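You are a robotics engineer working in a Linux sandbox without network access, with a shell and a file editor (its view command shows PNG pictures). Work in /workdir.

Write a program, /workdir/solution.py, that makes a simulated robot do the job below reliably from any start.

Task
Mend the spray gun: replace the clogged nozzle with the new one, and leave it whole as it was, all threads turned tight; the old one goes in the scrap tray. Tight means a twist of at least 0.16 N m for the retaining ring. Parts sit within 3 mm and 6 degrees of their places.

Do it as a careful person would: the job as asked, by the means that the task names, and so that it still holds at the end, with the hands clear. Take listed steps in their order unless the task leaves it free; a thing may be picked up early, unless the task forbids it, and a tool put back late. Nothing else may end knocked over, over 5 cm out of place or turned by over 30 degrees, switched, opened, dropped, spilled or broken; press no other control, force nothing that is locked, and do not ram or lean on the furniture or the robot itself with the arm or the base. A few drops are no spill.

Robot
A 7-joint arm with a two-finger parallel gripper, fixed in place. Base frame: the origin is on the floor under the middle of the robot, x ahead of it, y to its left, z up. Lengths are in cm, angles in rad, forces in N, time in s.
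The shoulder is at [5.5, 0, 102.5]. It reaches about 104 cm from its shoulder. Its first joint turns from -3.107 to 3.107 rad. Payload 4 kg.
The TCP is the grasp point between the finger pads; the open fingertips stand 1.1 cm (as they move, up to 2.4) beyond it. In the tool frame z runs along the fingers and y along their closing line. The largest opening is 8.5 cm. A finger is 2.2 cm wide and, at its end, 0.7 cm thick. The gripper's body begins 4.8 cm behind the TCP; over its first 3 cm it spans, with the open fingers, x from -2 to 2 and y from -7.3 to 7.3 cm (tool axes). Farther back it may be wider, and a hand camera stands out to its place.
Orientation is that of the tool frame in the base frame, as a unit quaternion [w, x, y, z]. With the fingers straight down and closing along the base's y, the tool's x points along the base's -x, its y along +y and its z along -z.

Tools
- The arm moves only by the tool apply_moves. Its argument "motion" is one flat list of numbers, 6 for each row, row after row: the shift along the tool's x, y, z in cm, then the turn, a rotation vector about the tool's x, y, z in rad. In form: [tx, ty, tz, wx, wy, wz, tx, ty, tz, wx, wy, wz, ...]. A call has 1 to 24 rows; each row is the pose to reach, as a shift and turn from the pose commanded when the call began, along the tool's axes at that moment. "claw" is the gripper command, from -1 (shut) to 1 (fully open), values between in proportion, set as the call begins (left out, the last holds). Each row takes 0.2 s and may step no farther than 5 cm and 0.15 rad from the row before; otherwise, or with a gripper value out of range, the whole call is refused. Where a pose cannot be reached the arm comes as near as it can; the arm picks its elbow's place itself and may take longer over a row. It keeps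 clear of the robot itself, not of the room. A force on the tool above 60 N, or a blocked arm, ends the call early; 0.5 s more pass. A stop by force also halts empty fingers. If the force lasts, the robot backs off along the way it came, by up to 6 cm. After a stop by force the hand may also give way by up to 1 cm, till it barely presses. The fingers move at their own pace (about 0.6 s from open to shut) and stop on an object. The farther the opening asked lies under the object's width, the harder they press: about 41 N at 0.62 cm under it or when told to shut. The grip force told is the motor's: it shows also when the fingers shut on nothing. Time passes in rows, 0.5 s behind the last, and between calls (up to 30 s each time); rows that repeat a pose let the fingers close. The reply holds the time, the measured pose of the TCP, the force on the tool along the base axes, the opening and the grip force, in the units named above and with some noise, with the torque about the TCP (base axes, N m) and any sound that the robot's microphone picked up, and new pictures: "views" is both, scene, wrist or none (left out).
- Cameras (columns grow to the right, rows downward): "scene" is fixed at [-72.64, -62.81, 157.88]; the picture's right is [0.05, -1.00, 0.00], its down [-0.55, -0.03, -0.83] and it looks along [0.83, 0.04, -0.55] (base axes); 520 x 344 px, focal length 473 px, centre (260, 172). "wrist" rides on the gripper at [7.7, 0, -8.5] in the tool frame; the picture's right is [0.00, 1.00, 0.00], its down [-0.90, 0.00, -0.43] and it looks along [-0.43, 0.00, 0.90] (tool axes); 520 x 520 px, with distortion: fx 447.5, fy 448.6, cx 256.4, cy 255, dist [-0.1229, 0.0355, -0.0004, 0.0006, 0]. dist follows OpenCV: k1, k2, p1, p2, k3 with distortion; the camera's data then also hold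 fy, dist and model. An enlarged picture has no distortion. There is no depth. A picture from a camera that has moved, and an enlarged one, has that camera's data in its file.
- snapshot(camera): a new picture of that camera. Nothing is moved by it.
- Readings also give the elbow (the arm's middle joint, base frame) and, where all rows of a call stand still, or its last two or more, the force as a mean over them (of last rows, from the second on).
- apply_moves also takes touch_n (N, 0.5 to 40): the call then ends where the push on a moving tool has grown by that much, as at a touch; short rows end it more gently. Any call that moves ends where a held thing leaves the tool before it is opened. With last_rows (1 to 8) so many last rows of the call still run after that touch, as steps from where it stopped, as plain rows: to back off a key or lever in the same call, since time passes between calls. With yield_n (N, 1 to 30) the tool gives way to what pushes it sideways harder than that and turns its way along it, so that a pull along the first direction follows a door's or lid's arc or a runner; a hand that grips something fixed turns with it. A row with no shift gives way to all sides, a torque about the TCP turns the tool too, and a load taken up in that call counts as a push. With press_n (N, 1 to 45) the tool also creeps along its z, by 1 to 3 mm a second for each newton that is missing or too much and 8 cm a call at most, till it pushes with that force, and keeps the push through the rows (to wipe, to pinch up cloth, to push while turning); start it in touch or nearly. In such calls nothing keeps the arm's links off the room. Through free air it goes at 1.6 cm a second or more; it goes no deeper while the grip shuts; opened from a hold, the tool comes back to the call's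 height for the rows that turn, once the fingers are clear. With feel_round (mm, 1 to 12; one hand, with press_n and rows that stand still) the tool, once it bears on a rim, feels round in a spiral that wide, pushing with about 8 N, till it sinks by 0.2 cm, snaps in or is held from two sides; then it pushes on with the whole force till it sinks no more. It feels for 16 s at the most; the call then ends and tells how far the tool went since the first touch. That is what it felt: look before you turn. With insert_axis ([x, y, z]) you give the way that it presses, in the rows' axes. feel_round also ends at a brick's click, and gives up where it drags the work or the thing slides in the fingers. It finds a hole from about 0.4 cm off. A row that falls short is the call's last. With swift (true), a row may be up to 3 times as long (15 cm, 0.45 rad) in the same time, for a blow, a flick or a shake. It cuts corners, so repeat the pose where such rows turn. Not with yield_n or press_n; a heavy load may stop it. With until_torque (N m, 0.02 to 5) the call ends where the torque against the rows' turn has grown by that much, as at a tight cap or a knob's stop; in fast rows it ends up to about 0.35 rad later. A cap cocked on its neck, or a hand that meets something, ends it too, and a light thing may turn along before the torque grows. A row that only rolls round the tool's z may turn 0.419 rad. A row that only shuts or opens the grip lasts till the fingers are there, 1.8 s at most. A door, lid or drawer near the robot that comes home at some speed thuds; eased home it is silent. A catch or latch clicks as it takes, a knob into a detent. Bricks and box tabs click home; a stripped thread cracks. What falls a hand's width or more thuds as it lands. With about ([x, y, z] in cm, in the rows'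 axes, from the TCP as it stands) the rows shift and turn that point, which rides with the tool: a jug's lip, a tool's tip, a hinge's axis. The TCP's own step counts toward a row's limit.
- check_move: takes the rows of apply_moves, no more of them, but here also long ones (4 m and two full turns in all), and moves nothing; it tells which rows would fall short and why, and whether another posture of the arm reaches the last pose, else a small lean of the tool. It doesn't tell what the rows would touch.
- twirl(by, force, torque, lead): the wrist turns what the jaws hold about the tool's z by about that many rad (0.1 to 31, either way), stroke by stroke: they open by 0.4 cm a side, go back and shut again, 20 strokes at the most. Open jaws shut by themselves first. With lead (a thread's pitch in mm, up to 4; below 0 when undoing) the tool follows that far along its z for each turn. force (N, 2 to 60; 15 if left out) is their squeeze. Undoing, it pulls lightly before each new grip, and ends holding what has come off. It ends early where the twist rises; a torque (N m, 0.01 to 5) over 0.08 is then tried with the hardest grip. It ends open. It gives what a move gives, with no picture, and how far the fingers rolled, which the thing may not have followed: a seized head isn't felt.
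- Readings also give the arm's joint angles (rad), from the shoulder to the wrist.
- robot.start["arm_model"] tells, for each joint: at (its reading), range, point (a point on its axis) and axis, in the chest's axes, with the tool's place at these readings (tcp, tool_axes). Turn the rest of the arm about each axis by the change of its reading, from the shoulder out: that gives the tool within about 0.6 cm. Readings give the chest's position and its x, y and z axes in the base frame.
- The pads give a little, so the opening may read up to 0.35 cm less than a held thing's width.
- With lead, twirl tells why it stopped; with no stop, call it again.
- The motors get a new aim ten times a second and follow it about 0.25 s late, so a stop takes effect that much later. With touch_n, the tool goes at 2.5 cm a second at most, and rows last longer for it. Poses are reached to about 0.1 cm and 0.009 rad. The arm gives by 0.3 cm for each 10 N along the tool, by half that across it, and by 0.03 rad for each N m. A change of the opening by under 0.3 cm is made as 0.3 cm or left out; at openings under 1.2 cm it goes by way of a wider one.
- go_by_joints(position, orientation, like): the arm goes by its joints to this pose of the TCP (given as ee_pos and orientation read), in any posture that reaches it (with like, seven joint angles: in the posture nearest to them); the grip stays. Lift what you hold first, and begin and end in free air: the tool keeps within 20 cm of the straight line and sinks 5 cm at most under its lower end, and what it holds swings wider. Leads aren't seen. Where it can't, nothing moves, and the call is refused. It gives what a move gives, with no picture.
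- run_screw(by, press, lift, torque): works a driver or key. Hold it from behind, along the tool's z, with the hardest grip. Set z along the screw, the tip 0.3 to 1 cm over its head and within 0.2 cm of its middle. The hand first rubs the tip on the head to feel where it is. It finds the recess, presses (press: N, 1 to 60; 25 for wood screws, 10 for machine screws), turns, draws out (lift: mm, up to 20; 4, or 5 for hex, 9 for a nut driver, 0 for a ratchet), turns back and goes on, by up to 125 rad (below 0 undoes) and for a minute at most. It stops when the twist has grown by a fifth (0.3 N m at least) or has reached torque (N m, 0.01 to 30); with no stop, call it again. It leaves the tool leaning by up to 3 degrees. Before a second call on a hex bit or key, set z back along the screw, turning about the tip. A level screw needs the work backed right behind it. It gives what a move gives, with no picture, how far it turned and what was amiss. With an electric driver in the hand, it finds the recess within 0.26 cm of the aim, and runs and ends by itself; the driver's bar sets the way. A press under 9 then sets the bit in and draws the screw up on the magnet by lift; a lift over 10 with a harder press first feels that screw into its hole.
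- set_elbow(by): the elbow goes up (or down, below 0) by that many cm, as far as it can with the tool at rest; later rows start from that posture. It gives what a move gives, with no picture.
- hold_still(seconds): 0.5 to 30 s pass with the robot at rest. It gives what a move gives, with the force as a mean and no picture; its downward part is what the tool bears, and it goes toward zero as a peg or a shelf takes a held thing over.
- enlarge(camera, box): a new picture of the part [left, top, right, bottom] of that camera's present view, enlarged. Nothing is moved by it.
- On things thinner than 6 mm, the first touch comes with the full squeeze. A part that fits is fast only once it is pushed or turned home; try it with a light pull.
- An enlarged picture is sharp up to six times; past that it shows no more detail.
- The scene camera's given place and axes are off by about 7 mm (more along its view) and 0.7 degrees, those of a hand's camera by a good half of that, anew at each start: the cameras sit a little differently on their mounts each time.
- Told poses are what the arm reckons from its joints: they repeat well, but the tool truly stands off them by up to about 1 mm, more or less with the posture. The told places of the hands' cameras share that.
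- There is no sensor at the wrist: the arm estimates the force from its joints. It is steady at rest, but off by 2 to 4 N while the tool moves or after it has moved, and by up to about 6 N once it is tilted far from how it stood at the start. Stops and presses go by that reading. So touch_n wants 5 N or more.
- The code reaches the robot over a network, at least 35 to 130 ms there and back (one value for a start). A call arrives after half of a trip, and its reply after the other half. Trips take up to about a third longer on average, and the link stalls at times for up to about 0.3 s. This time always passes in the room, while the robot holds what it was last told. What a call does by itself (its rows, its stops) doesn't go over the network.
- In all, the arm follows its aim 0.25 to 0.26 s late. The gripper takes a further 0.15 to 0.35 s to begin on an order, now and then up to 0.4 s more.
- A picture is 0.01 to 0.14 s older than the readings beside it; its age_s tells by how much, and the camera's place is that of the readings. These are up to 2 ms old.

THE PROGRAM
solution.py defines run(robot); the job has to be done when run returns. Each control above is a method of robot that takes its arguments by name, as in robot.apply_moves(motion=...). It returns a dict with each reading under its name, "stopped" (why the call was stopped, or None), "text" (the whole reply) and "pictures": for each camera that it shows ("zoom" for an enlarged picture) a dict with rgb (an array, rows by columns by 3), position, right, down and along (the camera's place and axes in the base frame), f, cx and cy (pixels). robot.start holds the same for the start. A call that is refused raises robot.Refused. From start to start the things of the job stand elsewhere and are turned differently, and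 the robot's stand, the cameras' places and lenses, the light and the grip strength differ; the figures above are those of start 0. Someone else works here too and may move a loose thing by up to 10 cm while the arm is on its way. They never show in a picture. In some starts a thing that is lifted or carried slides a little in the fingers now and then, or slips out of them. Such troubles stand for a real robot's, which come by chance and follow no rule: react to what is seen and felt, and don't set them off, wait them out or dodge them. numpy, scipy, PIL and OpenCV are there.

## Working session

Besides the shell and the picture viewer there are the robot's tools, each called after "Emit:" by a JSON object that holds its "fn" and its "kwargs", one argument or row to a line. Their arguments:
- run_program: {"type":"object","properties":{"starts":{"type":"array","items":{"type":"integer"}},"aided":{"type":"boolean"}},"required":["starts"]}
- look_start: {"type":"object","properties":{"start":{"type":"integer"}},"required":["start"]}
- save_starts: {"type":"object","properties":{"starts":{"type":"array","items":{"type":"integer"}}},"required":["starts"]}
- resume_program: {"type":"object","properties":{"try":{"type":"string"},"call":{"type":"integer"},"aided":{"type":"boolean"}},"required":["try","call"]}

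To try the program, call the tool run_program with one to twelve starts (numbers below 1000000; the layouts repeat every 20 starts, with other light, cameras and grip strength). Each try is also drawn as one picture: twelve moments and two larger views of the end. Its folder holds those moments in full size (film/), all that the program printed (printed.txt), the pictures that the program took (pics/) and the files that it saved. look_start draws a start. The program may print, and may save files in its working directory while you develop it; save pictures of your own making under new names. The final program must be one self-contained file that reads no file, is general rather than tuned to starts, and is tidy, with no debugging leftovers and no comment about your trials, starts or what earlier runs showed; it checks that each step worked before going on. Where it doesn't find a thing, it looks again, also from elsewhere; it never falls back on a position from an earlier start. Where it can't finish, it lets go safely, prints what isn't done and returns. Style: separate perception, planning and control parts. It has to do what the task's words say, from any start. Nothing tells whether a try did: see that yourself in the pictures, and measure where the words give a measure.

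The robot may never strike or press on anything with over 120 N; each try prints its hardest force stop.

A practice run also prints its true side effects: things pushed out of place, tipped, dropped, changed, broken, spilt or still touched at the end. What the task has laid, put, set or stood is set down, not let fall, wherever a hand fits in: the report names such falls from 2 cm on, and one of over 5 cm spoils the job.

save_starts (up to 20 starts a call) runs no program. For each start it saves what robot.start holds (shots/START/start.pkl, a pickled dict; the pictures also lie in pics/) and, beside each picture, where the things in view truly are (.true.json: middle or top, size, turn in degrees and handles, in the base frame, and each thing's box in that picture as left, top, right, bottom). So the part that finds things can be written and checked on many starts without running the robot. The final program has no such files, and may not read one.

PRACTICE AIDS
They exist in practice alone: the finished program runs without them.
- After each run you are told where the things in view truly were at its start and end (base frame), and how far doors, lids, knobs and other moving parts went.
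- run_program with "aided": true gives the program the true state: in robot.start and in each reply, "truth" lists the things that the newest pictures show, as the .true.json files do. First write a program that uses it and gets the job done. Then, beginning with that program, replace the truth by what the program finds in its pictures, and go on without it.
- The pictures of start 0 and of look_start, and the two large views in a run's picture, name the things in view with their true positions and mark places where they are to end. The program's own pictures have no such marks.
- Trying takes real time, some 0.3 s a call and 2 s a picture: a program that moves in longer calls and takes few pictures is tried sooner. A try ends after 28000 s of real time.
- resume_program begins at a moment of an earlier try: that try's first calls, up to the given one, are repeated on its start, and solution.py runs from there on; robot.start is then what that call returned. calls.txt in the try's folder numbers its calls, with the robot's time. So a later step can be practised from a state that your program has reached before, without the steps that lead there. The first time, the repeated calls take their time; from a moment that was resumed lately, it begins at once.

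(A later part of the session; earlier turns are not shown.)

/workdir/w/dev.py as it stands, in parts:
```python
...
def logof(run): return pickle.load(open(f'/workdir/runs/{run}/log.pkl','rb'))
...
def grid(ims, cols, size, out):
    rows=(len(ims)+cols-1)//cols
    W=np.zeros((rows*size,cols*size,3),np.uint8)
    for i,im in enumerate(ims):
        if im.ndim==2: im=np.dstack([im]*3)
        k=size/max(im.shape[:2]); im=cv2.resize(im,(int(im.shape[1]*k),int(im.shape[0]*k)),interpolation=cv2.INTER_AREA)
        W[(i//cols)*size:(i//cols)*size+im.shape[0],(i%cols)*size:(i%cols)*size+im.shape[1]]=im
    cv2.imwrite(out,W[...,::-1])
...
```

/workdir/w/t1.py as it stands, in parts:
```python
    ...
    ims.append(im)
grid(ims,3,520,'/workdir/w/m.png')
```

```bash
cd /workdir && cat src/g_eyes.py src/h_plan.py
```

```text
# ---- looking with the robot's cameras ------------------------------------------------

SURE = 0.5    # the support from which a fit is believed


class Eyes:
    """Takes pictures from where the arm stands and measures the parts in them."""

    def __init__(self, robot, arm):
        self.robot, self.arm = robot, arm
        self.mount = IDENTITY
        self._lens = View(robot.start["pictures"]["wrist"])
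        self._fixing = arm.pose.inverse() @ self._lens.told

    def look(self, camera="wrist"):
        picture = self.robot.snapshot(camera=camera)["pictures"][camera]
        return View(picture, self.mount if camera == "wrist" else IDENTITY)

    def zoom(self, point, radius, scene=None):
        """An enlarged picture of the ball round that point: by the wrist camera, or within the scene view."""
        self._lens.camera = self.arm.pose @ self._fixing @ self.mount
        view = scene or self._lens
        half = np.clip(radius * view.scale(point), 20, view.size.min() / 2 - 1)
        middle = np.clip(view.pixels(point), half, view.size - half)
        box = [int(edge) for edge in (*(middle - half), *(middle + half))]
        picture = self.robot.enlarge(camera="scene" if scene else "wrist", box=box)["pictures"]["zoom"]
        return View(picture, IDENTITY if scene else self.mount)

    def behind_fingers(self):
        to_tool, fingers = self.arm.pose.inverse(), Hand(self.arm.opening).fingers
        return lambda points: box_distance(to_tool.apply(points), fingers) == 0

    def gun_in_sight(self, camera):
        """The gun's rough pose, or None if this camera doesn't show it."""
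        view = self.look(camera)
        for guess in gun_guesses(view)[:3]:
            close = self.zoom(guess, 5.5, view if camera == "scene" else None)
            eye = close.camera.p
            poses = [upright(eye + (guess - eye) * stretch - 2 * UP, yaw)
                     for stretch in np.geomspace(0.78, 1.28, 11) for yaw in np.arange(4) * np.pi / 4]
            quality, pose = best_fit(close, HEAD, poses, 1.5, [5, 5, 5, 0.001, 0.001, 0.5])
            if quality > SURE:
                return pose
        return None

    def sight_head(self, gun):
        """A close view of the gun's head and the pose that this view alone gives it, or None."""
        view = self.zoom(gun.apply(HEAD.middle), 4.2)
        poses = [gun.shifted(rise * UP) for rise in (-1.0, -0.5, 0.0, 0.5, 1.0)]
        quality, pose = best_fit(view, HEAD, poses, 1.8, [1, 1, 1, 0.001, 0.001, 0.1], hidden=self.behind_fingers())
        return (view, pose) if quality > SURE else None

    def calibrate(self, sightings):
        """Finds how the camera sits, so that all sightings of the head agree; returns the gun's pose."""
        marks = [(view.told, view.camera.inverse().apply(pose.apply(HEAD.middle))) for view, pose in sightings]

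        def places(x):
            return np.array([(told @ Pose(x[:3], turn(x[3:]))).apply(mark) for told, mark in marks])

        def misses(x):
            return np.r_[x / [0.3, 0.3, 0.3, 0.005, 0.005, 0.005], (places(x) - places(x).mean(axis=0)).ravel() / 0.04]

        x = least_squares(misses, np.zeros(6)).x
        self.mount = Pose(x[:3], turn(x[3:]))
        views = [view for view, _ in sightings]
        for view in views:
            view.camera = view.told @ self.mount
        gun = upright(places(x).mean(axis=0) - HEAD.middle, sightings[-1][1].yaw)
        return refine(views, HEAD, gun, [0.1, 0.1, 0.1, 0.001, 0.001, 0.1])[1]

    def standing(self, part, expected, reach):
        """The pose of a part that stands at the height expected and within reach of there, or None."""
        shape = part.shape
        view = self.zoom(expected.apply(shape.middle), shape.radius + reach + 0.8)
        yaws = np.arange(-3, 4) * np.pi / 7 if shape.horn else [0.0]
        poses = [upright(expected.p, expected.yaw + yaw) for yaw in yaws]
        spread = [0.3, 0.3, 0.03, 0.005, 0.005, 0.3 if shape.horn else 0.001]
        quality, pose = best_fit(view, shape, poses, reach, spread, hidden=self.behind_fingers())
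        return upright(pose.p, pose.yaw) if quality > SURE else None

    def in_hand(self, part, held):
        """The held part's pose in the tool's frame, or None; held is where it was before."""
        shape, tool = part.shape, self.arm.pose
        expected = tool @ held
        middle = expected.apply(shape.middle)
        view, hidden = self.zoom(middle, shape.radius + 1.8), self.behind_fingers()
        spread = [0.3, 0.03, 0.3, 0.01, 0.1, 0.1 if shape.horn else 0.001]
        poses = [expected.turned(tool.R[:, 1] * pitch, middle).shifted(tool.axis * sunk)
                 for pitch in (0, -0.15, 0.15, -0.3, 0.3) for sunk in (0, -0.4, 0.4, 0.8)]
        quality, pose = best_fit(view, shape, poses, 1.0, spread, tool.R, hidden, keep=3)
        return tool.inverse() @ pose if quality > SURE else None


def part_guesses(view, part, z):
    """Where the part may be on or near a mat at height z, going by its colour; the likeliest first."""
    if part.tint is None:
        coloured = cv2.dilate((tinted(view.rgb, BRASS) | tinted(view.rgb, BLUE)).astype(np.float32), disc(5))
        return [view.on_plane(pixel, z + 2.0) for pixel in specks(view, z) if not sample(coloured, pixel)]
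    scale = view.focal[0] / (view.camera.p[2] - z)
    mat = bare_mat(view)
    rows, columns = np.indices(mat.shape)
    guesses = []
    mask = cv2.morphologyEx(tinted(view.rgb, part.tint).astype(np.uint8), cv2.MORPH_CLOSE, disc(0.3 * scale))
    for patch in patches(mask, 0.15 * (part.width * scale) ** 2):
        if np.ptp(patch, axis=0).max() < 8 * scale:
            middle = patch.mean(axis=0)
            about = mat[np.hypot(columns - middle[0], rows - middle[1]) < 7 * scale].mean()
            guesses.append((about, view.on_plane(middle, z + 1.5)))
    return [point for about, point in sorted(guesses, key=lambda guess: -guess[0]) if about > 0.1]


# ======================================================================================
# Planning
# ======================================================================================

def pointing(heading, pitch=0.0):
    """The tool's axes: fingers down, the camera's side toward heading, the fingers pitched toward that side."""
    return np.column_stack([level(heading), level(heading - np.pi / 2), -UP]) @ turn([0, pitch, 0])


def heading_of(pose):
    return np.arctan2(pose.R[0, 1], -pose.R[1, 1])


class Reach:
    """Which poses the arm can take, and the way from one to another."""
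    MOST_ROLL, MOST_BEND = 2.55, 1.95    # of the last two joints

    def __init__(self, start):
        model = start["arm_model"]
        points = np.array(model["point"], float)
        shoulder = at_height(points[0], points[1, 2])
        self.shoulder = shoulder + start["chest position"]
        self.upper_arm, self.forearm, self.hand = (
            np.linalg.norm(a - b) for a, b in ((shoulder, points[3]), (points[3], points[5]), (points[5], model["tcp"])))

    def bearing(self, point):
        return np.arctan2(*(point - self.shoulder)[1::-1])

    def roll(self, pose):
        """How far the hand is turned from having its camera on the far side."""
        return wrap(heading_of(pose) - self.bearing(pose.p))

    def allows(self, pose):
        wrist = pose.p - self.hand * pose.axis - self.shoulder
        span = np.linalg.norm(wrist)
        if not 27 < span < self.upper_arm + self.forearm - 1.2 or abs(self.roll(pose)) > self.MOST_ROLL:
            return False
        out = wrist / span
        along = (span ** 2 + self.upper_arm ** 2 - self.forearm ** 2) / (2 * span)
        elbow = along * out + np.sqrt(self.upper_arm ** 2 - along ** 2) * unit(UP - out[2] * out)
        return unit(wrist - elbow) @ pose.axis > np.cos(self.MOST_BEND)

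    def path(self, a, b, step, swing):
        """Poses from a to b, no more than step and swing apart, with the hand rolling the way that it can."""
        spin = wrap(self.bearing(b.p) - self.bearing(a.p)) + self.roll(b) - self.roll(a)
        lean = Rotation.from_matrix(a.R.T @ turn(-spin * UP) @ b.R).as_rotvec()
        count = int(max(np.linalg.norm(b.p - a.p) / step, (abs(spin) + np.linalg.norm(lean)) / swing)) + 1
        return [Pose(a.p + share * (b.p - a.p), turn(share * spin * UP) @ a.R @ turn(share * lean))
                for share in np.arange(1, count + 1) / count]


def post(foot, radius, height):
    """Points on an upright cylinder."""
    angles = np.linspace(0, 2 * np.pi, int(12 * radius) + 4, endpoint=False)
    rings = [(radius, z) for z in np.linspace(0, height, int(height / 0.6) + 2)]
    rings += [(r, height) for r in np.arange(0, radius, 0.6)]
    return foot + np.array([r * level(angle) + z * UP for r, z in rings for angle in angles])


def hand_boxes(opening, part=None, held=None):
    """The hand's boxes, with one more round the part that it holds."""
    boxes = Hand(opening).boxes
    if part is None:
        return boxes
    surface = held.apply(post(np.zeros(3), part.shape.radius, part.shape.height))
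    return np.concatenate([boxes, [[surface.min(axis=0), surface.max(axis=0)]]])


def clearance(pose, boxes, obstacles, enough=3.0):
    """How near the boxes come to the obstacles with the tool at that pose, up to enough."""
    points = pose.inverse().apply(obstacles)
    near = ((points > boxes[:, 0].min(axis=0) - enough) & (points < boxes[:, 1].max(axis=0) + enough)).all(axis=1)
    return box_distance(points[near], boxes).min(initial=enough)


def grip_on(part, pose, heading, pitch=0.0, offset=0.0):
    """The tool's pose for gripping a standing part by its band, offset along the pads from their middle."""
    low, high = part.band
    axes = pointing(heading, pitch)
    drop = (high - low) / 2 - Hand.PAD * abs(np.sin(pitch)) - offset * np.sin(pitch)
    contact = np.array([offset, 0, Hand(part.width).tip - drop / np.cos(pitch)])
    return Pose(pose.p + (low + high) / 2 * UP - axes @ contact, axes)


class Planner:
    """Chooses grips, places and routes that the arm can reach and that keep it off the obstacles."""
    HEADINGS = np.radians(np.arange(0, 360, 10))

    def __init__(self, reach):
        self.reach = reach

    def best(self, options, boxes, obstacles, hover):
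        """Of (penalty, pose), the pose with the most room for the least penalty, and its room; None if none will do."""
        best, least = None, np.inf
        for penalty, pose in sorted(options, key=lambda option: option[0]):
            if penalty >= least:
                break
            if self.reach.allows(pose) and self.reach.allows(pose.shifted(hover * UP)):
                room = clearance(pose, boxes, obstacles, 2.0)
                cost = penalty + 2.0 - room + 6 * max(0.6 - room, 0)
                if cost < least:
                    best, least = (pose, room), cost
        return best

    def grip(self, part, obstacles, opening, liked_heading, hover):
        options = [(0.25 * abs(wrap(heading - liked_heading)) + 3 * abs(pitch) + 1.5 * abs(offset),
                    grip_on(part, part.pose, heading, pitch, offset))
                   for heading in liked_heading + self.HEADINGS
                   for pitch in (0, -0.12, 0.12, -0.25, 0.25) for offset in (0, -0.4, 0.4)]
        return self.best(options, hand_boxes(opening), obstacles, hover)

    def placing(self, held, spot, obstacles, opening, liked_heading, hover):
        """The tool's pose that stands the held part on the spot, at any yaw."""
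        poses = [upright(spot, yaw) @ held.inverse() for yaw in self.HEADINGS]
        options = [(0.15 * abs(wrap(heading_of(pose) - liked_heading)), pose) for pose in poses]
        return self.best(options, hand_boxes(opening), obstacles, hover)

    def route(self, here, goal, boxes, obstacles, ceiling):
        """Waypoints up, over and down to the goal, as low as the obstacles allow."""
        def raised(pose):
            poses = [pose.shifted(rise * UP) for rise in np.arange(0, max(ceiling - pose.p[2], 0) + 1, 2.0)]
            return poses[:1] + [pose for pose in poses[1:] if self.reach.allows(pose)]

        best, most = None, -1.0
        for a, b in sorted(itertools.product(raised(here), raised(goal)), key=lambda ends: sorted((end.p[2] for end in ends), reverse=True)):
            room = 1.5
            for pose in self.reach.path(a, b, 1.5, 0.15):
                room = clearance(pose, boxes, obstacles, room)
                if room <= most:
                    break
            if room > most:
                best, most = [a, b, goal], room
            if most >= 1.5:
                break
        return best if most > 0.2 else None

    def overlook(self, point, across):
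        """The tool's pose from which the camera looks straight down on that point of the mat, or None."""
        bearing = self.reach.bearing(point)
        for heading in (bearing + wrap(across - bearing, np.pi), bearing):
            for pitch in Hand.CAMERA_PITCH + np.array([0.0, 0.2, 0.4]):
                axes = pointing(heading, pitch)
                back = level(heading) * np.tan(pitch - Hand.CAMERA_PITCH)
                pose = Pose(point + OVERLOOK * (UP - back) - axes @ Hand.CAMERA, axes)
                if self.reach.allows(pose):
                    return pose
        return None

    def round_head(self, gun):
        """Poses from which the camera sees the gun's head from many sides and distances."""
        head, poses = gun.apply(HEAD.middle), []
        for roll, pitch, distance in ((0.0, 0.0, 11.5), (1.7, 0.0, 7.5), (0.3, 0.45, 6.5),
                                      (-1.0, 0.0, 5.5), (-2.4, -0.35, 7.0), (-2.2, 0.0, 5.5)):
            axes = pointing(self.reach.bearing(head) + roll, pitch)
            poses.append(Pose(head - distance * axes[:, 2], axes))
        return [pose for pose in poses if self.reach.allows(pose)]


OVERLOOK = 39.0    # the camera's height over the mat for a survey; the hand is then above everything


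def ranked_spots(chart, room, least, enough, near):
    """Cells with at least that room, the best first: roomy, and close to the point near."""
    cells, room = chart.cells[::4, ::4], room[::4, ::4]
    cost = np.linalg.norm((cells - near)[..., :2], axis=-1) - 2.0 * np.minimum(room, enough)
    return cells[room >= least][np.argsort(cost[room >= least])]


def parking_spots(chart, part, others, gun):
    """Places on the bare mat where the part may stand, away from the other parts."""
    room = chart.depth(chart.mat)
    for other in others:
        away = np.linalg.norm((chart.cells - other.pose.p)[..., :2], axis=-1)
        room = np.minimum(room, away - other.shape.radius - 2.0)
    return ranked_spots(chart, room, part.shape.radius + 1.5, part.shape.radius + 4.5, gun.p)


def tray_spots(chart, gun):
    return ranked_spots(chart, chart.depth(chart.tray), 2.8, 4.5, gun.p) + chart.TRAY_FLOOR * UP
```

```bash
cd /workdir && cat src/i_arm.py src/j_job.py w/tail.py w/brief.py w/dev.py
```

```text
# ======================================================================================
# Control
# ======================================================================================

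class Arm:
    """Moves the tool and works the gripper. pose is the tool's pose as measured, aim as commanded."""
    WIDEST = 8.5

    def __init__(self, robot, reach):
        self.robot, self.reach = robot, reach
        self.reading = robot.start
        self.aim = self.pose

    @property
    def pose(self):
        w, x, y, z = self.reading["orientation"]
        return Pose(np.array(self.reading["ee_pos"], float), Rotation.from_quat([x, y, z, w]).as_matrix())

    @property
    def opening(self):
        return self.reading["grip_width"]

    @property
    def twist(self):
        """The torque against a clockwise turn about the vertical."""
        return self.reading["moment"][2]

    def grips(self, width):
        return self.reading["finger_force"] > 4 and abs(self.opening - width) < 0.6

    def _rows(self, rows, **options):
        self.reading = self.robot.apply_moves(motion=[float(value) for value in np.ravel(rows)], **options)
        stopped = self.reading["stopped"]
        self.aim = self.pose if stopped else self.aim @ Pose(np.array(rows[-1][:3]), turn(rows[-1][3:]))
        return not stopped

    def move(self, goal, step=3.0, swing=0.13, **options):
        """Goes straight to the goal, by step and swing a row; tells whether it got there without a stop."""
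        poses = self.reach.path(self.aim, goal, step, swing) + [goal]
        for first in range(0, len(poses), 20):
            to_tool = self.aim.inverse()
            steps = [to_tool @ pose for pose in poses[first:first + 20]]
            if not self._rows([[*row.p, *Rotation.from_matrix(row.R).as_rotvec()] for row in steps], **options):
                return False
        return True

    def settle(self, within):
        """In free air, nudges the tool till it stands within that distance of its aim, and about true to it."""
        goal = self.aim
        for _ in range(4):
            left = goal.inverse() @ self.pose
            slant = Rotation.from_matrix(left.R).as_rotvec()
            if np.linalg.norm(left.p * [1, 1, 0.5]) < within and np.linalg.norm(slant) < 0.012:
                return
            share = 1.0 if np.linalg.norm(left.p) > 0.2 else 0.6
            self.aim = goal @ Pose(share * left.p, turn(slant * (np.linalg.norm(slant) > 0.008)))
            self.move(goal)

    def feel_to(self, goal, step=0.5, force=7.0):
        """Goes slowly to the goal; tells whether it got there without touching anything."""
        return self.move(goal, step, 0.05, touch_n=force)

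    def roll(self, angle, rise, swing=0.35, **options):
        """Turns anticlockwise about the downward fingers as it rises; tells whether it got through."""
        count = int(abs(angle) / swing) + 1
        shares = [*np.arange(1, count + 1) / count, 1.0]
        return self._rows([[0, 0, -rise * share, 0, 0, -angle * share] for share in shares], **options)

    def feel_round(self):
        """Presses the held part down and feels round for its hole."""
        self._rows(np.zeros((2, 6)), press_n=8, feel_round=4, insert_axis=[float(v) for v in -self.pose.R[2]])
        self.aim = self.pose

    def open_to(self, width):
        self._rows(np.zeros((1, 6)), claw=float(np.clip(2 * width / self.WIDEST - 1, -1, 1)))

    def close_on(self, width, squeeze=0.7):
        """Closes to squeeze under that width; tells whether something as wide is held."""
        self.open_to(width - squeeze)
        return self.grips(width)


# ======================================================================================
# The job
# ======================================================================================

class Slipped(Trouble):
    """The part is no longer in the fingers."""


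class Job:
    HOVER = 4.5          # above a grip or a seat, for the last look
    ROOM = 1.4           # by which the fingers open wider than a part
    STROKE = np.pi       # of the hand on the ring
    TIGHT = 0.5          # N m

    def __init__(self, robot):
        self.reach = Reach(robot.start)
        self.planner = Planner(self.reach)
        self.arm = Arm(robot, self.reach)
        self.eyes = Eyes(robot, self.arm)
        self.ring = Part("retaining ring", RING, 4.46, (0.35, 1.45), BLUE)
        self.cap = Part("air cap", CAP, 2.65, (0.85, 2.23), BRASS)
        self.old = Part("clogged nozzle", NOZZLE, 1.6, (1.4, 2.36), RED)
        self.new = Part("new nozzle", NOZZLE, 1.6, (1.4, 2.36))
        self.gun = self.chart = None
        self.fixtures = np.zeros((0, 3))
        self.load = self.held = None    # the part in the fingers, and its pose in the tool's frame

    # ---- getting about ---------------------------------------------------------------

    @property
    def mat(self):
        return self.gun.p[2] - NECK_HEIGHT

    def others(self, but=None):
        """The parts whose places are known."""
        return [part for part in (self.ring, self.cap, self.old, self.new) if part.pose and part is not but]

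    def obstacles(self, but=None):
        parts = [part.pose.apply(post(np.zeros(3), part.shape.radius, part.shape.height)) for part in self.others(but)]
        return np.concatenate([self.fixtures, *parts])

    def check(self, arrived=True):
        """Raises if the load is gone or the last move was stopped."""
        if self.load and not self.arm.grips(self.load.width):
            raise Slipped(f"the {self.load.name} slipped out of the fingers")
        if not arrived:
            raise Trouble(f"the arm was stopped: {self.arm.reading['stopped']}")

    def travel(self, goal):
        boxes = hand_boxes(self.arm.opening, self.load, self.held)
        route = self.planner.route(self.arm.aim, goal, boxes, self.obstacles(), self.mat + 32)
        if route is None:
            raise Trouble("there is no clear way for the hand")
        for before, waypoint in zip([self.arm.aim] + route, route):
            if np.linalg.norm(waypoint.p - before.p) > 0.01 or not np.allclose(waypoint.R, before.R, atol=0.001):
                self.check(self.arm.move(waypoint))
        self.arm.settle(0.2)
        self.check()

    def rise(self, by):
        self.check(self.arm.move(self.arm.aim.shifted(by * UP), 1.5))

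    # ---- finding things --------------------------------------------------------------

    def find_gun(self):
        """Finds the gun from afar, then measures it, and the wrist camera's seat, from close by."""
        start = self.arm.pose
        self.gun = self.eyes.gun_in_sight("scene") or self.eyes.gun_in_sight("wrist")
        for swing in (0.5, -0.5, 1.0, -1.0):
            if self.gun is None:
                self.arm.move(start.turned(swing * UP, self.reach.shoulder))
                self.gun = self.eyes.gun_in_sight("scene") or self.eyes.gun_in_sight("wrist")
        if self.gun is None:
            raise Trouble("the spray gun is nowhere to be seen")
        self.arm.open_to(Arm.WIDEST)
        self.travel(self.planner.overlook(at_height(self.gun.p, self.mat), self.gun.yaw + np.pi / 2))
        self.gun = self.eyes.gun_in_sight("wrist")
        if self.gun is None:
            raise Trouble("the spray gun is not where it seemed to be")
        sightings = []
        for pose in self.planner.round_head(self.gun):
            self.travel(pose)
            sighting = self.eyes.sight_head(self.gun)
            if sighting:
                sightings.append(sighting)
        if len(sightings) < 3:
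            raise Trouble("the gun's head could not be measured")
        self.gun = self.eyes.calibrate(sightings)
        self.ring.pose = upright(self.gun.p - RING_DROP * UP)
        self.cap.pose = upright(self.gun.p, self.gun.yaw)
        self.old.pose = upright(self.gun.p - NOZZLE_DROP * UP)
        self.chart_bench([])

    def chart_bench(self, views):
        foot = at_height(self.gun.p, self.mat)
        self.fixtures = np.concatenate([post(foot, 4.4, NECK_HEIGHT - 2.5), post(foot, 2.6, NECK_HEIGHT - 1.2)])
        if views:
            self.chart = Chart(views, foot)
            near_gun = np.linalg.norm((self.chart.obstacles - foot)[:, :2], axis=1) < 4.0
            self.fixtures = np.concatenate([self.fixtures, self.chart.obstacles[~near_gun]])

    def survey(self, wanted=None):
        """Charts the bench afresh and looks for the wanted part; looks farther afield if it or the tray is missing."""
        foot, along = at_height(self.gun.p, self.mat), level(self.gun.yaw)
        views = []
        if self.load is None:
            self.arm.open_to(Arm.WIDEST)
        for stations in ((14, 0, -14), (-26, 26)):
            for station in stations:
                pose = self.planner.overlook(foot + station * along, self.gun.yaw + np.pi / 2)
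                if pose is not None:
                    self.travel(pose)
                    views.append(self.eyes.look())
                    if wanted and wanted.pose is None:
                        wanted.pose = self.spot(wanted, views[-1])
            self.chart_bench(views)
            if self.chart.tray.any() and (wanted is None or wanted.pose):
                return
        if wanted and wanted.pose is None:
            raise Trouble(f"the {wanted.name} is nowhere to be seen")

    def spot(self, part, view):
        for point in part_guesses(view, part, self.mat)[:4]:
            pose = self.eyes.standing(part, upright(at_height(point, self.mat)), 1.5)
            if pose:
                return pose
        return None

    # ---- taking and leaving parts ----------------------------------------------------

    def on_gun(self, part):
        return part.pose is not None and np.linalg.norm((part.pose.p - self.gun.p)[:2]) < 0.6

    def pick(self, part):
        """Takes the part from wherever it stands, after a last look from just above it."""
        for _ in range(6):
            if part.pose is None:
                self.survey(part)
            opening = part.width + self.ROOM
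            liked = self.reach.bearing(self.gun.p) - 0.8
            if self.on_gun(part):
                grip = grip_on(part, part.pose, liked, 0.2 * (part is self.old))
            else:
                plan = self.planner.grip(part, self.obstacles(but=part), opening, liked, self.HOVER)
                if plan is None:
                    raise Trouble(f"the {part.name} is out of reach")
                grip = plan[0]
            self.arm.open_to(opening)
            self.travel(grip.shifted(self.HOVER * UP))
            expected, part.pose = part.pose, self.eyes.standing(part, part.pose, 1.5)
            if part.pose is None or np.linalg.norm(part.pose.p - expected.p) > 0.6:
                continue
            grip = grip.shifted(part.pose.p - expected.p)
            self.arm.move(grip.shifted(self.HOVER * UP))
            self.arm.settle(0.1)
            if self.arm.feel_to(grip) and self.arm.close_on(part.width):
                return self.lift(part)
            self.arm.open_to(opening)
            self.rise(self.HOVER)
        raise Trouble(f"the {part.name} could not be gripped")

    def lift(self, part):
        self.lifted_from, self.lifted_at, self.t0 = part.pose, self.arm.pose.p, self.arm.reading['time']
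        self.load, self.held, part.pose = part, self.arm.pose.inverse() @ part.pose, None
        self.check(self.arm.feel_to(self.arm.aim.shifted(self.HOVER * UP), force=20))

    def measure_load(self):
        """Sees how the load sits in the fingers now; tells whether that is about as it did before."""
        before, self.held = self.held, self.eyes.in_hand(self.load, self.held) or self.held
        change = before.inverse() @ self.held
        return np.linalg.norm(change.p) < 0.3 and change.tilt < 0.1

    def hold_over(self, target):
        """Brings the load right over the target pose; returns the tool's pose that puts it there."""
        for _ in range(3):
            self.travel((target @ self.held.inverse()).shifted(self.HOVER * UP))
            if self.measure_load():
                break
        tool = target @ self.held.inverse()
        self.check(self.arm.move(tool.shifted(self.HOVER * UP)))
        return tool

    def lower(self, tool, entry=None):
        """Lowers the load till it bears on something; returns how far above the tool's pose that is.

        entry is the height at which the load has to be lined up closely.
        """
        arm = self.arm
        free = entry is None or arm.feel_to(tool.shifted(entry * UP))
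        if free and entry:
            arm.settle(0.06)
        if free and arm.feel_to(tool.shifted(0.4 * UP), step=0.3):
            arm.feel_to(tool.shifted(-0.6 * UP), step=0.1)
        self.check()
        return arm.pose.p[2] - tool.p[2]

    def release(self):
        part, self.load = self.load, None
        part.pose = self.arm.pose @ self.held
        self.arm.open_to(part.width + self.ROOM)
        self.rise(self.HOVER)

    def set_down(self, spots):
        """Stands the load on the first of the spots that leaves the hand room."""
        part, obstacles = self.load, self.obstacles()
        for spot in spots:
            plan = self.planner.placing(self.held, spot, obstacles, part.width + self.ROOM,
                                        heading_of(self.arm.pose), self.HOVER)
            if plan and plan[1] > 0.8:
                break
        else:
            raise Trouble(f"there is no room for the {part.name}")
        height = self.lower(self.hold_over(plan[0] @ self.held))
        self.release()

    def seat(self, drop, entry, yaws):
        """Lowers the load onto the gun till its foot is drop below the neck's top, at one of these yaws."""
        targets = [upright(self.gun.p - drop * UP, yaw) for yaw in yaws]
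        target = next((target for target in targets
                       if self.reach.allows((target @ self.held.inverse()).shifted(self.HOVER * UP))), None)
        if target is None:
            raise Trouble(f"the {self.load.name} cannot be held over the gun")
        for attempt in range(3):
            tool = self.hold_over(target)
            height = self.lower(tool, entry)
            if height > 0.3 and attempt:
                self.arm.feel_round()
                height = self.arm.pose.p[2] - tool.p[2]
            if height < 0.3:
                return
            self.rise(self.HOVER - height)
        raise Trouble(f"the {self.load.name} does not go home")

    def yaws_for(self, roll):
        """The load's yaws, from the one that gives the hand this roll at the gun."""
        now = (self.arm.pose @ self.held).yaw
        liked = now + self.reach.bearing(self.gun.p) + roll - heading_of(self.arm.pose)
        return liked + np.array(sorted(wrap(Planner.HEADINGS), key=abs))

    # ---- the ring's thread -----------------------------------------------------------

    def grip_ring(self, roll, squeeze):
        """Opens the fingers, turns the hand to this roll and grips the ring on the gun."""
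        self.arm.open_to(self.ring.width + self.ROOM)
        grip = grip_on(self.ring, self.ring.pose, self.reach.bearing(self.gun.p) + roll)
        self.check(self.arm.move(grip) if self.arm.aim.p[2] < grip.p[2] + 1.0 else self.arm.feel_to(grip))
        self.arm.settle(0.1)
        if not self.arm.close_on(self.ring.width, squeeze):
            raise Trouble("the fingers missed the retaining ring")

    def turn_ring(self, angle, **options):
        """Turns the gripped ring anticlockwise along its thread; tells whether it went all the way."""
        before = heading_of(self.arm.pose)
        through = self.arm.roll(angle, THREAD_LEAD * angle / (2 * np.pi), **options)
        turned = angle + wrap(heading_of(self.arm.pose) - before - angle / 2) - angle / 2
        self.ring.pose = self.ring.pose.shifted(THREAD_LEAD * turned / (2 * np.pi) * UP)
        return through

    def unscrew_ring(self):
        """Undoes the ring stroke by stroke, till a light pull lifts it; ends holding it."""
        self.arm.open_to(self.ring.width + self.ROOM)
        first = grip_on(self.ring, self.ring.pose, self.reach.bearing(self.gun.p) - self.STROKE / 2)
        self.travel(first.shifted(self.HOVER * UP))
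        for stroke in range(16):
            self.grip_ring(-self.STROKE / 2, 0.7)
            self.check(self.turn_ring(self.STROKE))
            before = self.arm.pose
            self.arm.move(self.arm.aim.shifted(0.35 * UP))
            risen = self.arm.pose.p[2] - before.p[2]
            if risen > 0.25:
                self.ring.pose = self.ring.pose.shifted(risen * UP)
                return self.lift(self.ring)
        raise Trouble("the retaining ring does not come off")

    def screw_ring(self):
        """Runs the ring down its thread till the twist rises, then tightens it in small steps."""
        self.ring.pose, self.load = upright(self.gun.p - RING_START * UP), None
        for stroke in range(16):
            self.grip_ring(self.STROKE / 2, 0.4)
            if not self.turn_ring(-self.STROKE, swing=0.15, until_torque=0.2) or self.arm.twist > 0.25:
                if self.nip_ring():
                    self.arm.open_to(self.ring.width + self.ROOM)
                    return self.rise(self.HOVER)
        raise Trouble("the retaining ring does not come tight")

    def nip_ring(self):
        self.arm.close_on(self.ring.width)
        for _ in range(25):
            self.turn_ring(-0.025)
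            if self.arm.twist >= self.TIGHT:
                return True
        return False

    # ---- the steps -------------------------------------------------------------------

    def park(self):
        self.set_down(parking_spots(self.chart, self.load, [p for p in self.others() if not self.on_gun(p)], self.gun))

    def carry(self, part, deliver, take=None):
        for _ in range(4):
            try:
                (take or self.pick)(part)
                return deliver()
            except Slipped as slip:
                print(slip, self.arm.reading["ee_pos"], np.round(self.arm.pose.p - self.lifted_at, 1), round(self.arm.reading["time"] - self.t0, 1))
                self.load, take = None, None
                part.pose = self.lifted_from
        raise Trouble("slips")

    def mend(self):
        self.find_gun()
        self.survey(self.new)
        self.carry(self.ring, self.park, lambda part: self.unscrew_ring())
        self.carry(self.cap, self.park)
        self.carry(self.old, lambda: self.set_down(tray_spots(self.chart, self.gun)))
        self.carry(self.new, lambda: (self.seat(NOZZLE_DROP, 1.5, self.yaws_for(-0.8)), self.release()))
        self.carry(self.cap, lambda: (self.seat(0.0, 2.9, [self.gun.yaw, self.gun.yaw + np.pi]), self.release()))
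        self.eyes.standing(self.cap, self.cap.pose, 0.5)
        self.carry(self.ring, lambda: self.seat(RING_START, 3.3, self.yaws_for(self.STROKE / 2)))
        self.screw_ring()
        self.rise(8)


def run(robot):
    job = Job(robot)
    try:
        job.mend()
    except Trouble as trouble:
        print(f"Not done: {trouble}.")


# ---- development logging (not in the final program)
import pickle as _pk, traceback as _tb, sys as _sys
_LOG=[]; _TXT=open('trace.txt','w')
def _say(*a): print(*a,file=_TXT,flush=True)
class _Logged:
    def __init__(s, robot):
        s._r = robot; s.start = robot.start; s.Refused = robot.Refused; _LOG.append(('start', {}, robot.start)); s.n=0
    def __getattr__(s, name):
        f = getattr(s._r, name)
        def g(**kw):
            r = f(**kw); s.n+=1
            fr=_sys._getframe(1); st=[]
            while fr is not None:
                if isinstance(fr.f_locals.get('self'),(Job,Eyes)) and not fr.f_code.co_name.startswith(('<','_')): st.append(fr.f_code.co_name)
                fr=fr.f_back
            tag='/'.join(st[::-1][1:])
            _LOG.append((name, dict(kw, tag=tag), r))
            _say(s.n, f"t={r.get('time','')}", tag, name, len(kw.get('motion',[]))//6 or '', {k:(round(v,2) if isinstance(v,float) else v) for k,v in kw.items() if k!='motion'} or '', r.get('ee_pos'), r.get('ft_force'), r.get('moment',[0,0,0])[2], r.get('grip_width'), r.get('finger_force'), r['stopped'] or '',
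                 [(k,r[k]) for k in r if k not in ('stopped', 'text', 'time', 'ee_pos', 'orientation', 'ft_force', 'mean force', 'moment', 'grip_width', 'finger_force', 'joint angles', 'elbow', 'chest position', 'chest axes','truth','pictures',"joints allow a turn about the tool's z of")] or '')
            for t in r.get('truth',[]) if r.get('pictures') else []:
                if t['name'] in ('retaining ring','air cap','clogged nozzle','new nozzle') and 'centre' in t: _say('        truth',t['name'],t['centre'],t['yaw'],t['tilt'])
            return r
        return g
def _fmt(p): return f"p={np.round(p.p,2).tolist()} axis={np.round(p.axis,3).tolist()} yaw={np.degrees(p.yaw):.1f}"
_bf=best_fit
def best_fit(view, shape, *a, **k):
    q,p=_bf(view,shape,*a,**k)
    _say('     FIT',[n for n,v in globals().items() if v is shape][:1],round(q,2),_fmt(p))
    _LOG.append(('fit',dict(tag='fit',camera=(view.camera.p,view.camera.R),shape=[n for n,v in globals().items() if v is shape][:1],q=q,pose=(p.p,p.R)),{}))
    return q,p
_ih=Eyes.in_hand
def _in_hand(self,part,held):
    h=_ih(self,part,held)
    if h is not None:
        c=held.inverse()@h; _say('     HELD',part.name,_fmt(h),'change',np.round(h.p-held.p,2).tolist(),round(np.degrees(c.tilt),1),round(np.degrees(c.yaw),1))
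    return h
Eyes.in_hand=_in_hand
_cal=Eyes.calibrate
def _calibrate(self,s):
    g=_cal(self,s); _say('     GUN',_fmt(g),'mount',np.round(self.mount.p,2)); return g
Eyes.calibrate=_calibrate
_lo=Job.lower
def _lower(self,*a,**k):
    h=_lo(self,*a,**k); _say('     LOWER',self.load.name,round(h,2)); return h
Job.lower=_lower
_run=run
def run(robot):
    try: _run(_Logged(robot))
    except Exception: print(_tb.format_exc()[-700:])
    finally: _pk.dump(_LOG,open('log.pkl','wb'))
import sys,re,glob
for run in sys.argv[1:]:
  for f in sorted(glob.glob(f'/workdir/runs/{run}/trace.txt')):
    out=[]; gun=None; last=None
    for l in open(f):
        w=l.split()
        if not w: continue
        if w[0].isdigit(): last=w
        if w[0]=='GUN': gun=eval(re.search(r'p=(\[.*?\])',l)[1])
        if w[0]=='FIT' and float(w[2])<0.6: out.append(f'{w[1][2]}?{w[2]}')
        if w[0]=='FIT' and w[1]=="['CAP']" and gun and 'in_hand' not in last[2]:
            p=eval(re.search(r'p=(\[.*?\])',l)[1])
            if abs(p[2]-gun[2])<1: out.append(f"cap({p[0]-gun[0]:+.2f},{p[1]-gun[1]:+.2f},{w[-1][4:]})")
        if w[0]=='HELD':
            c=eval(re.search(r'change (\[.*?\])',l)[1])
            if max(map(abs,c))>0.2 or float(w[-2])>3: out.append(f'slid-{w[1][:3]}{c}{w[-2]}')
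        if w[0]=='LOWER': out.append(f'{w[1][:3]}:{w[-1]}')
        if 'feel_round' in l: out.append('FEEL')
        if 'held thing left' in l: out.append(f'DROP@{w[0]}')
        if 'out of reach' in l: out.append(f'REACH@{w[0]}')
        if 'stopped in row' in l and 'lower' not in l and 'turn_ring' not in l and 'held thing' not in l: out.append(f'STOP@{w[0]}')
    T=open(f).read()
    print(f.split('/')[-2],' '.join(out),'| surveys',T.count('survey/look'),'strokes',len(re.findall(r'until_torque',T)),'nips',T.count('nip_ring/turn_ring'))
import sys, pickle, glob, numpy as np, cv2
sys.path.insert(0,'/workdir/w')
def load(*names):
    ns={'__name__':'__main__'}
    for n in names: exec(compile(open(f'/workdir/src/{n}.py').read(), n, 'exec'), ns)
    ns.pop('__name__')
    return ns
def logof(run): return pickle.load(open(f'/workdir/runs/{run}/log.pkl','rb'))
def truth(rep,name):
    for t in rep.get('truth',[]):
        if t['name']==name and 'centre' in t: return t
def grid(ims, cols, size, out):
    rows=(len(ims)+cols-1)//cols
    W=np.zeros((rows*size,cols*size,3),np.uint8)
    for i,im in enumerate(ims):
        if im.ndim==2: im=np.dstack([im]*3)
        k=size/max(im.shape[:2]); im=cv2.resize(im,(int(im.shape[1]*k),int(im.shape[0]*k)),interpolation=cv2.INTER_AREA)
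        W[(i//cols)*size:(i//cols)*size+im.shape[0],(i%cols)*size:(i%cols)*size+im.shape[1]]=im
    cv2.imwrite(out,W[...,::-1])
def dots(im, uv, col=(255,255,0), r=1):
    for u,v in uv:
        if np.isfinite(u) and abs(u)<5000 and abs(v)<5000: cv2.circle(im,(int(round(u*8)),int(round(v*8))),int(r*8),col,-1,cv2.LINE_AA,3)
    return im

import json
def pic(run,name):
    d=json.load(open(f'/workdir/runs/{run}/pics/{name}.json')); d={k:np.array(v) if isinstance(v,list) else v for k,v in d.items()}
    d['rgb']=cv2.imread(f'/workdir/runs/{run}/pics/{name}.png')[...,::-1].copy(); return d
np.set_printoptions(suppress=True,linewidth=200)
```

View /workdir/start0/pics/000_scene.png

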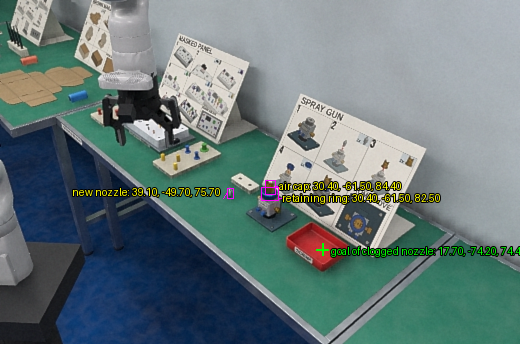

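```bash
cd /workdir && ls runs && ls runs/014_start6 && ls runs/014_start6/pics | head -80 && python3 w/brief.py '013_*' '014_*' && nproc
```

```text
002_start1
003_start1
004_start1
005_start1
006_start1
007_start1
008_start1
009_start1
010_start0
010_start1
010_start10
010_start13
010_start17
010_start19
010_start2
010_start3
010_start4
010_start7
011_start1
012_start1
013_start0
013_start17
013_start19
013_start2
013_start3
013_start7
014_start10
014_start11
014_start12
014_start13
014_start14
014_start15
014_start16
014_start4
014_start5
014_start6
014_start8
014_start9
calls.txt
film
film.png
log.pkl
pics
printed.txt
solution.py
trace.txt
000_scene.json
000_scene.png
000_wrist.json
000_wrist.png
001_scene.json
001_scene.png
002_zoom.json
002_zoom.png
007_wrist.json
007_wrist.png
008_zoom.json
008_zoom.png
010_zoom.json
010_zoom.png
013_zoom.json
013_zoom.png
015_zoom.json
015_zoom.png
018_zoom.json
018_zoom.png
020_zoom.json
020_zoom.png
023_zoom.json
023_zoom.png
028_wrist.json
028_wrist.png
030_wrist.json
030_wrist.png
031_zoom.json
031_zoom.png
034_wrist.json
034_wrist.png
098_zoom.json
098_zoom.png
109_zoom.json
109_zoom.png
119_zoom.json
119_zoom.png
129_zoom.json
129_zoom.png
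136_zoom.json
136_zoom.png
145_zoom.json
145_zoom.png
153_zoom.json
153_zoom.png
164_zoom.json
164_zoom.png
172_zoom.json
172_zoom.png
181_zoom.json
181_zoom.png
185_zoom.json
185_zoom.png
195_zoom.json
195_zoom.png
204_zoom.json
204_zoom.png
214_zoom.json
214_zoom.png
013_start0 ret:0.12 cap(-0.15,+0.02,44.1) slid-air[0.02, 0.06, 0.29]1.0 air:0.06 | surveys 3 strokes 0 nips 0
013_start17 H?0.35 ret:0.03 cap(-0.05,-0.01,43.8) air:0.04 clo:-0.12 new:-0.02 air:0.01 ret:0.06 | surveys 3 strokes 7 nips 34
013_start19 slid-ret[0.05, 0.03, 0.29]0.3 ret:0.02 cap(+0.05,-0.02,44.7) air:0.08 slid-clo[0.08, 0.08, 0.66]0.7 clo:0.08 new:-0.03 DROP@143 | surveys 3 strokes 0 nips 0
013_start2 ret:0.14 cap(-0.07,-0.01,44.9) air:0.07 clo:-0.12 new:0.16 air:0.05 ret:1.54 slid-ret[0.09, -0.02, -0.01]5.5 ret:0.09 | surveys 3 strokes 8 nips 105
013_start3 slid-ret[-0.01, 0.05, 0.23]0.3 ret:0.1 cap(-0.01,-0.04,45.1) DROP@85 | surveys 3 strokes 0 nips 0
013_start7 ret:0.05 cap(+0.08,-0.04,44.9) air:0.04 clo:-0.02 new:-0.05 air:0.01 R?0.08 R?0.3 ret:0.04 | surveys 6 strokes 7 nips 32
014_start10 H?0.33 ret:0.06 cap(+0.11,+0.09,45.0) air:0.03 clo:-0.05 new:-0.1 air:-0.01 cap(+0.04,+0.03,44.5) R?0.08 ret:0.03 | surveys 6 strokes 7 nips 43
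014_start11 ret:0.44 cap(+0.02,+0.01,45.2) air:0.01 clo:-0.07 new:-0.02 air:0.03 cap(-0.02,-0.06,44.9) ret:0.05 | surveys 3 strokes 8 nips 67
014_start12 ret:0.04 cap(-0.03,-0.04,44.9) air:0.02 clo:0.02 new:0.02 air:0.05 cap(-0.03,+0.01,45.9) ret:0.01 | surveys 3 strokes 7 nips 26
014_start13 ret:0.14 cap(-0.12,+0.00,44.7) air:0.43 clo:0.16 new:-0.05 slid-air[0.0, 0.02, 0.33]0.5 air:0.05 cap(-0.06,+0.06,44.7) ret:1.63 ret:1.73 FEEL STOP@201 | surveys 3 strokes 7 nips 41
014_start14 ret:0.06 cap(-0.01,+0.02,45.2) air:-0.01 clo:0.01 new:-0.03 air:0.03 cap(+0.02,-0.02,45.1) ret:-0.07 | surveys 3 strokes 8 nips 64
014_start15 ret:0.11 cap(+0.00,-0.05,44.5) air:0.07 clo:0.09 new:0.03 air:0.13 cap(+0.03,-0.02,46.1) ret:0.14 | surveys 3 strokes 9 nips 110
014_start16 slid-ret[-0.05, 0.03, 0.21]0.4 ret:0.08 cap(+0.13,+0.07,43.8) air:0.1 clo:0.1 new:-0.08 air:0.06 cap(-0.05,-0.01,45.1) ret:0.12 | surveys 3 strokes 7 nips 33
014_start4 slid-ret[0.03, -0.13, 0.29]0.4 ret:0.09 cap(+0.06,+0.13,45.6) air:0.05 clo:0.03 new:-0.1 C?0.07 air:0.09 cap(+0.03,+0.04,44.8) ret:0.03 | surveys 6 strokes 6 nips 46
014_start5 ret:0.02 cap(+0.06,+0.10,44.9) air:0.01 clo:-0.02 new:-0.05 air:0.01 cap(+0.00,-0.04,45.2) ret:0.0 | surveys 3 strokes 9 nips 172
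014_start6 ret:0.05 cap(-0.02,+0.00,45.0) air:0.03 clo:-0.09 new:0.07 air:0.03 cap(+0.00,+0.06,44.1) ret:1.62 ret:1.63 FEEL STOP@174 ret:1.64 FEEL STOP@183 | surveys 3 strokes 0 nips 0
014_start8 ret:0.08 cap(+0.05,+0.02,45.1) air:-0.0 clo:-0.0 N?0.49 N?0.52 new:-0.01 air:0.03 cap(+0.01,-0.02,-134.6) ret:0.08 | surveys 6 strokes 8 nips 132
014_start9 ret:0.09 cap(-0.10,+0.03,42.2) air:0.09 DROP@112 clo:-0.18 new:-0.1 air:0.05 cap(+0.03,-0.06,45.5) ret:0.03 | surveys 3 strokes 6 nips 8
2
```

```bash
cd /workdir && grep -l twirl runs/*/calls.txt; cat > w/t10.py <<'E'
from dev import *
from scipy.spatial.transform import Rotation
import matplotlib; matplotlib.use('Agg'); import matplotlib.pyplot as plt
runs=['013_start17','013_start2','013_start7']+[f'014_start{i}' for i in (4,5,8,9,10,11,12,13,14,15,16)]
fig,ax=plt.subplots(7,2,figsize=(18,16))
for a,r in zip(ax.ravel(),runs):
    L=logof(r); tot=0; prev=None; X=[];Y=[];C=[]
    for n,kw,rep in L:
        if 'screw_ring' in kw.get('tag','') and 'unscrew' not in kw['tag'] and 'orientation' in rep:
            w,x,y,z=rep['orientation']; R=Rotation.from_quat([x,y,z,w]).as_matrix(); h=np.arctan2(R[0,1],-R[1,1])
            if 'turn_ring' in kw['tag']:
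                d=(prev-h+0.5)%(2*np.pi)-0.5; tot+=d
                X.append(tot);Y.append(rep['moment'][2]);C.append('b' if 'nip' in kw['tag'] else ('r' if rep['stopped'] else 'g'))
            elif 'claw' in kw: X.append(tot);Y.append(rep['moment'][2]);C.append('y')
            prev=h
    a.scatter(np.array(X)-tot,Y,c=C,s=12); a.set_title(f'{r} total {tot:.1f}'); a.grid(); a.set_ylim(-0.3,0.9)
plt.tight_layout(); plt.savefig('/workdir/w/m.png',dpi=70)
E
cd w && python3 t10.py
```

```text
runs/004_start1/calls.txtTraceback (most recent call last):
  File "/workdir/w/t10.py", line 3, in <module>
    import matplotlib; matplotlib.use('Agg'); import matplotlib.pyplot as plt
    ^^^^^^^^^^^^^^^^^
ModuleNotFoundError: No module named 'matplotlib'
```

```bash
cd /workdir && cat > w/t10.py <<'E'
from dev import *
from scipy.spatial.transform import Rotation
runs=sys.argv[1:] or ['013_start17','013_start2','013_start7']+[f'014_start{i}' for i in (4,5,8,9,10,11,12,13,14,15,16)]
ims=[]
for r in runs:
    L=logof(r); tot=0; prev=None; X=[];Y=[];C=[]
    for n,kw,rep in L:
        if 'orientation' not in rep: continue
        w,x,y,z=rep['orientation']; R=Rotation.from_quat([x,y,z,w]).as_matrix(); h=np.arctan2(R[0,1],-R[1,1])
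        if 'screw_ring' in kw.get('tag','') and 'unscrew' not in kw['tag']:
            if 'turn_ring' in kw['tag']:
                d=(prev-h+0.5)%(2*np.pi)-0.5; tot+=d
                X.append(tot);Y.append(rep['moment'][2]);C.append((0,0,255) if 'nip' in kw['tag'] else ((255,0,0) if rep['stopped'] else (0,160,0)))
            elif 'claw' in kw: X.append(tot);Y.append(rep['moment'][2]);C.append((200,160,0))
        prev=h
    im=np.full((220,800,3),255,np.uint8)
    for y in (-0.2,0,0.2,0.4,0.6,0.8): cv2.line(im,(0,int(170-y*180)),(800,int(170-y*180)),(200,200,200) if y else (0,0,0))
    for x,y,c in zip(X,Y,C): cv2.circle(im,(int(780+(x-tot)*36),int(170-y*180)),2,c,-1)
    cv2.putText(im,f'{r} {tot:.1f}',(5,15),0,0.5,(0,0,0)); ims.append(im)
if len(ims)%2: ims.append(ims[-1]*0)
cv2.imwrite('/workdir/w/m.png',np.vstack([np.hstack(ims[i:i+2]) for i in range(0,len(ims),2)])[...,::-1])
E
cd w && python3 t10.py; grep -n twirl ../runs/004_start1/calls.txt; cat ../runs/004_start1/printed.txt | cut -c1-600 | tail -30
```

```text
4:4 28.5 s twirl
6:6 52.3 s twirl
8:8 75.8 s twirl
10:10 96.3 s twirl
12:12 127.7 s twirl
14:14 158.8 s twirl
     air cap [23.3, -54.5, 84.4] -135.0 0
     new nozzle [18.3, -46.1, 75.7] -67.0 0
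twirl | time: 52.3; ee_pos: [23.25, -54.54, 84.14]; orientation: [-0.001, 1.0, -0.016, 0.001]; ft_force: [1.9, -0.8, 0.4]; mean force: [1.93, -0.76, 0.44]; moment: [0.15, 0.25, -0.04]; grip_width: 6.69; finger_force: 0.1;  ['mean force: [1.93, -0.76, 0.44]', 'joint angles: [-1.368, 0.822, -0.19, 1.306, 0.161, 1.03, 1.122]', 'fingers rolled: -3.002', 'strokes: 3'] None
dict_keys(['stopped', 'text', 'time', 'ee_pos', 'orientation', 'ft_force', 'mean force', 'moment', 'grip_width', 'finger_force', 'joint angles', 'elbow', 'chest position', 'chest axes', 'fingers rolled', 'strokes', 'truth', 'pictures'])
     retaining ring [23.3, -54.5, 82.6] -151.0 0
     air cap [23.3, -54.5, 84.4] -135.0 0
     new nozzle [18.3, -46.1, 75.7] -67.0 0
twirl | time: 75.8; ee_pos: [23.27, -54.53, 84.26]; orientation: [-0.005, 0.905, 0.425, 0.0]; ft_force: [-0.1, -1.7, -1.9]; mean force: [-0.07, -1.71, -1.94]; moment: [0.26, -0.18, -0.03]; grip_width: 6.71; finger_force: 0.1;  ['mean force: [-0.07, -1.71, -1.94]', 'joint angles: [-1.461, 0.852, -0.38, 1.288, 0.323, 1.072, 1.92]', 'fingers rolled: -3.002', 'strokes: 3'] None
dict_keys(['stopped', 'text', 'time', 'ee_pos', 'orientation', 'ft_force', 'mean force', 'moment', 'grip_width', 'finger_force', 'joint angles', 'elbow', 'chest position', 'chest axes', 'fingers rolled', 'strokes', 'truth', 'pictures'])
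     retaining ring [23.3, -54.5, 82.7] 21.0 0
     air cap [23.3, -54.5, 84.4] -135.0 0
     new nozzle [18.3, -46.1, 75.7] -67.0 0
twirl | time: 96.3; ee_pos: [23.31, -54.6, 84.33]; orientation: [-0.01, 0.627, 0.779, -0.003]; ft_force: [0.9, -0.5, -0.4]; mean force: [0.87, -0.47, -0.5]; moment: [0.03, 0.14, -0.07]; grip_width: 6.71; finger_force: 0.1;  ['mean force: [0.87, -0.47, -0.5]', 'joint angles: [-1.534, 0.894, -0.562, 1.274, 0.494, 1.124, 2.712]', 'fingers rolled: -3.002', 'strokes: 2'] None
dict_keys(['stopped', 'text', 'time', 'ee_pos', 'orientation', 'ft_force', 'mean force', 'moment', 'grip_width', 'finger_force', 'joint angles', 'elbow', 'chest position', 'chest axes', 'fingers rolled', 'strokes', 'truth', 'pictures'])
     retaining ring [23.3, -54.5, 82.8] -167.0 0
     air cap [23.3, -54.5, 84.4] -135.0 0
     clogged nozzle [23.3, -54.5, 83.2] -135.0 0
     new nozzle [18.3, -46.1, 75.7] -67.0 0
twirl | time: 127.7; ee_pos: [23.31, -54.42, 84.42]; orientation: [-0.009, 0.68, 0.733, -0.007]; ft_force: [2.4, -0.5, -0.5]; mean force: [2.38, -0.51, -0.45]; moment: [0.05, 0.3, 0.01]; grip_width: 6.71; finger_force: 0.1;  ['mean force: [2.38, -0.51, -0.45]', 'joint angles: [-1.506, 0.871, -0.499, 1.29, 0.445, 1.1, 2.597]', 'fingers rolled: -3.002', 'strokes: 3'] None
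dict_keys(['stopped', 'text', 'time', 'ee_pos', 'orientation', 'ft_force', 'mean force', 'moment', 'grip_width', 'finger_force', 'joint angles', 'elbow', 'chest position', 'chest axes', 'fingers rolled', 'strokes', 'truth', 'pictures'])
     retaining ring [23.3, -54.5, 82.8] 5.0 0
     air cap [23.3, -54.5, 84.4] -135.0 0
     clogged nozzle [23.3, -54.5, 83.2] -135.0 0
     new nozzle [18.3, -46.1, 75.7] -67.0 0
twirl | time: 158.8; ee_pos: [23.28, -54.48, 84.56]; orientation: [-0.005, 0.728, 0.685, -0.006]; ft_force: [0.5, -0.5, 0.5]; mean force: [0.52, -0.48, 0.44]; moment: [0.07, 0.08, -0.03]; grip_width: 6.71; finger_force: 0.1;  ['mean force: [0.52, -0.48, 0.44]', 'joint angles: [-1.489, 0.855, -0.449, 1.297, 0.396, 1.08, 2.496]', 'fingers rolled: -3.002', 'strokes: 3'] None
dict_keys(['stopped', 'text', 'time', 'ee_pos', 'orientation', 'ft_force', 'mean force', 'moment', 'grip_width', 'finger_force', 'joint angles', 'elbow', 'chest position', 'chest axes', 'fingers rolled', 'strokes', 'truth', 'pictures'])
     retaining ring [23.3, -54.5, 82.9] 177.0 0
     air cap [23.3, -54.5, 84.4] -135.0 0
     clogged nozzle [23.3, -54.5, 83.2] -135.0 0
     new nozzle [18.3, -46.1, 75.7] -67.0 0
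```

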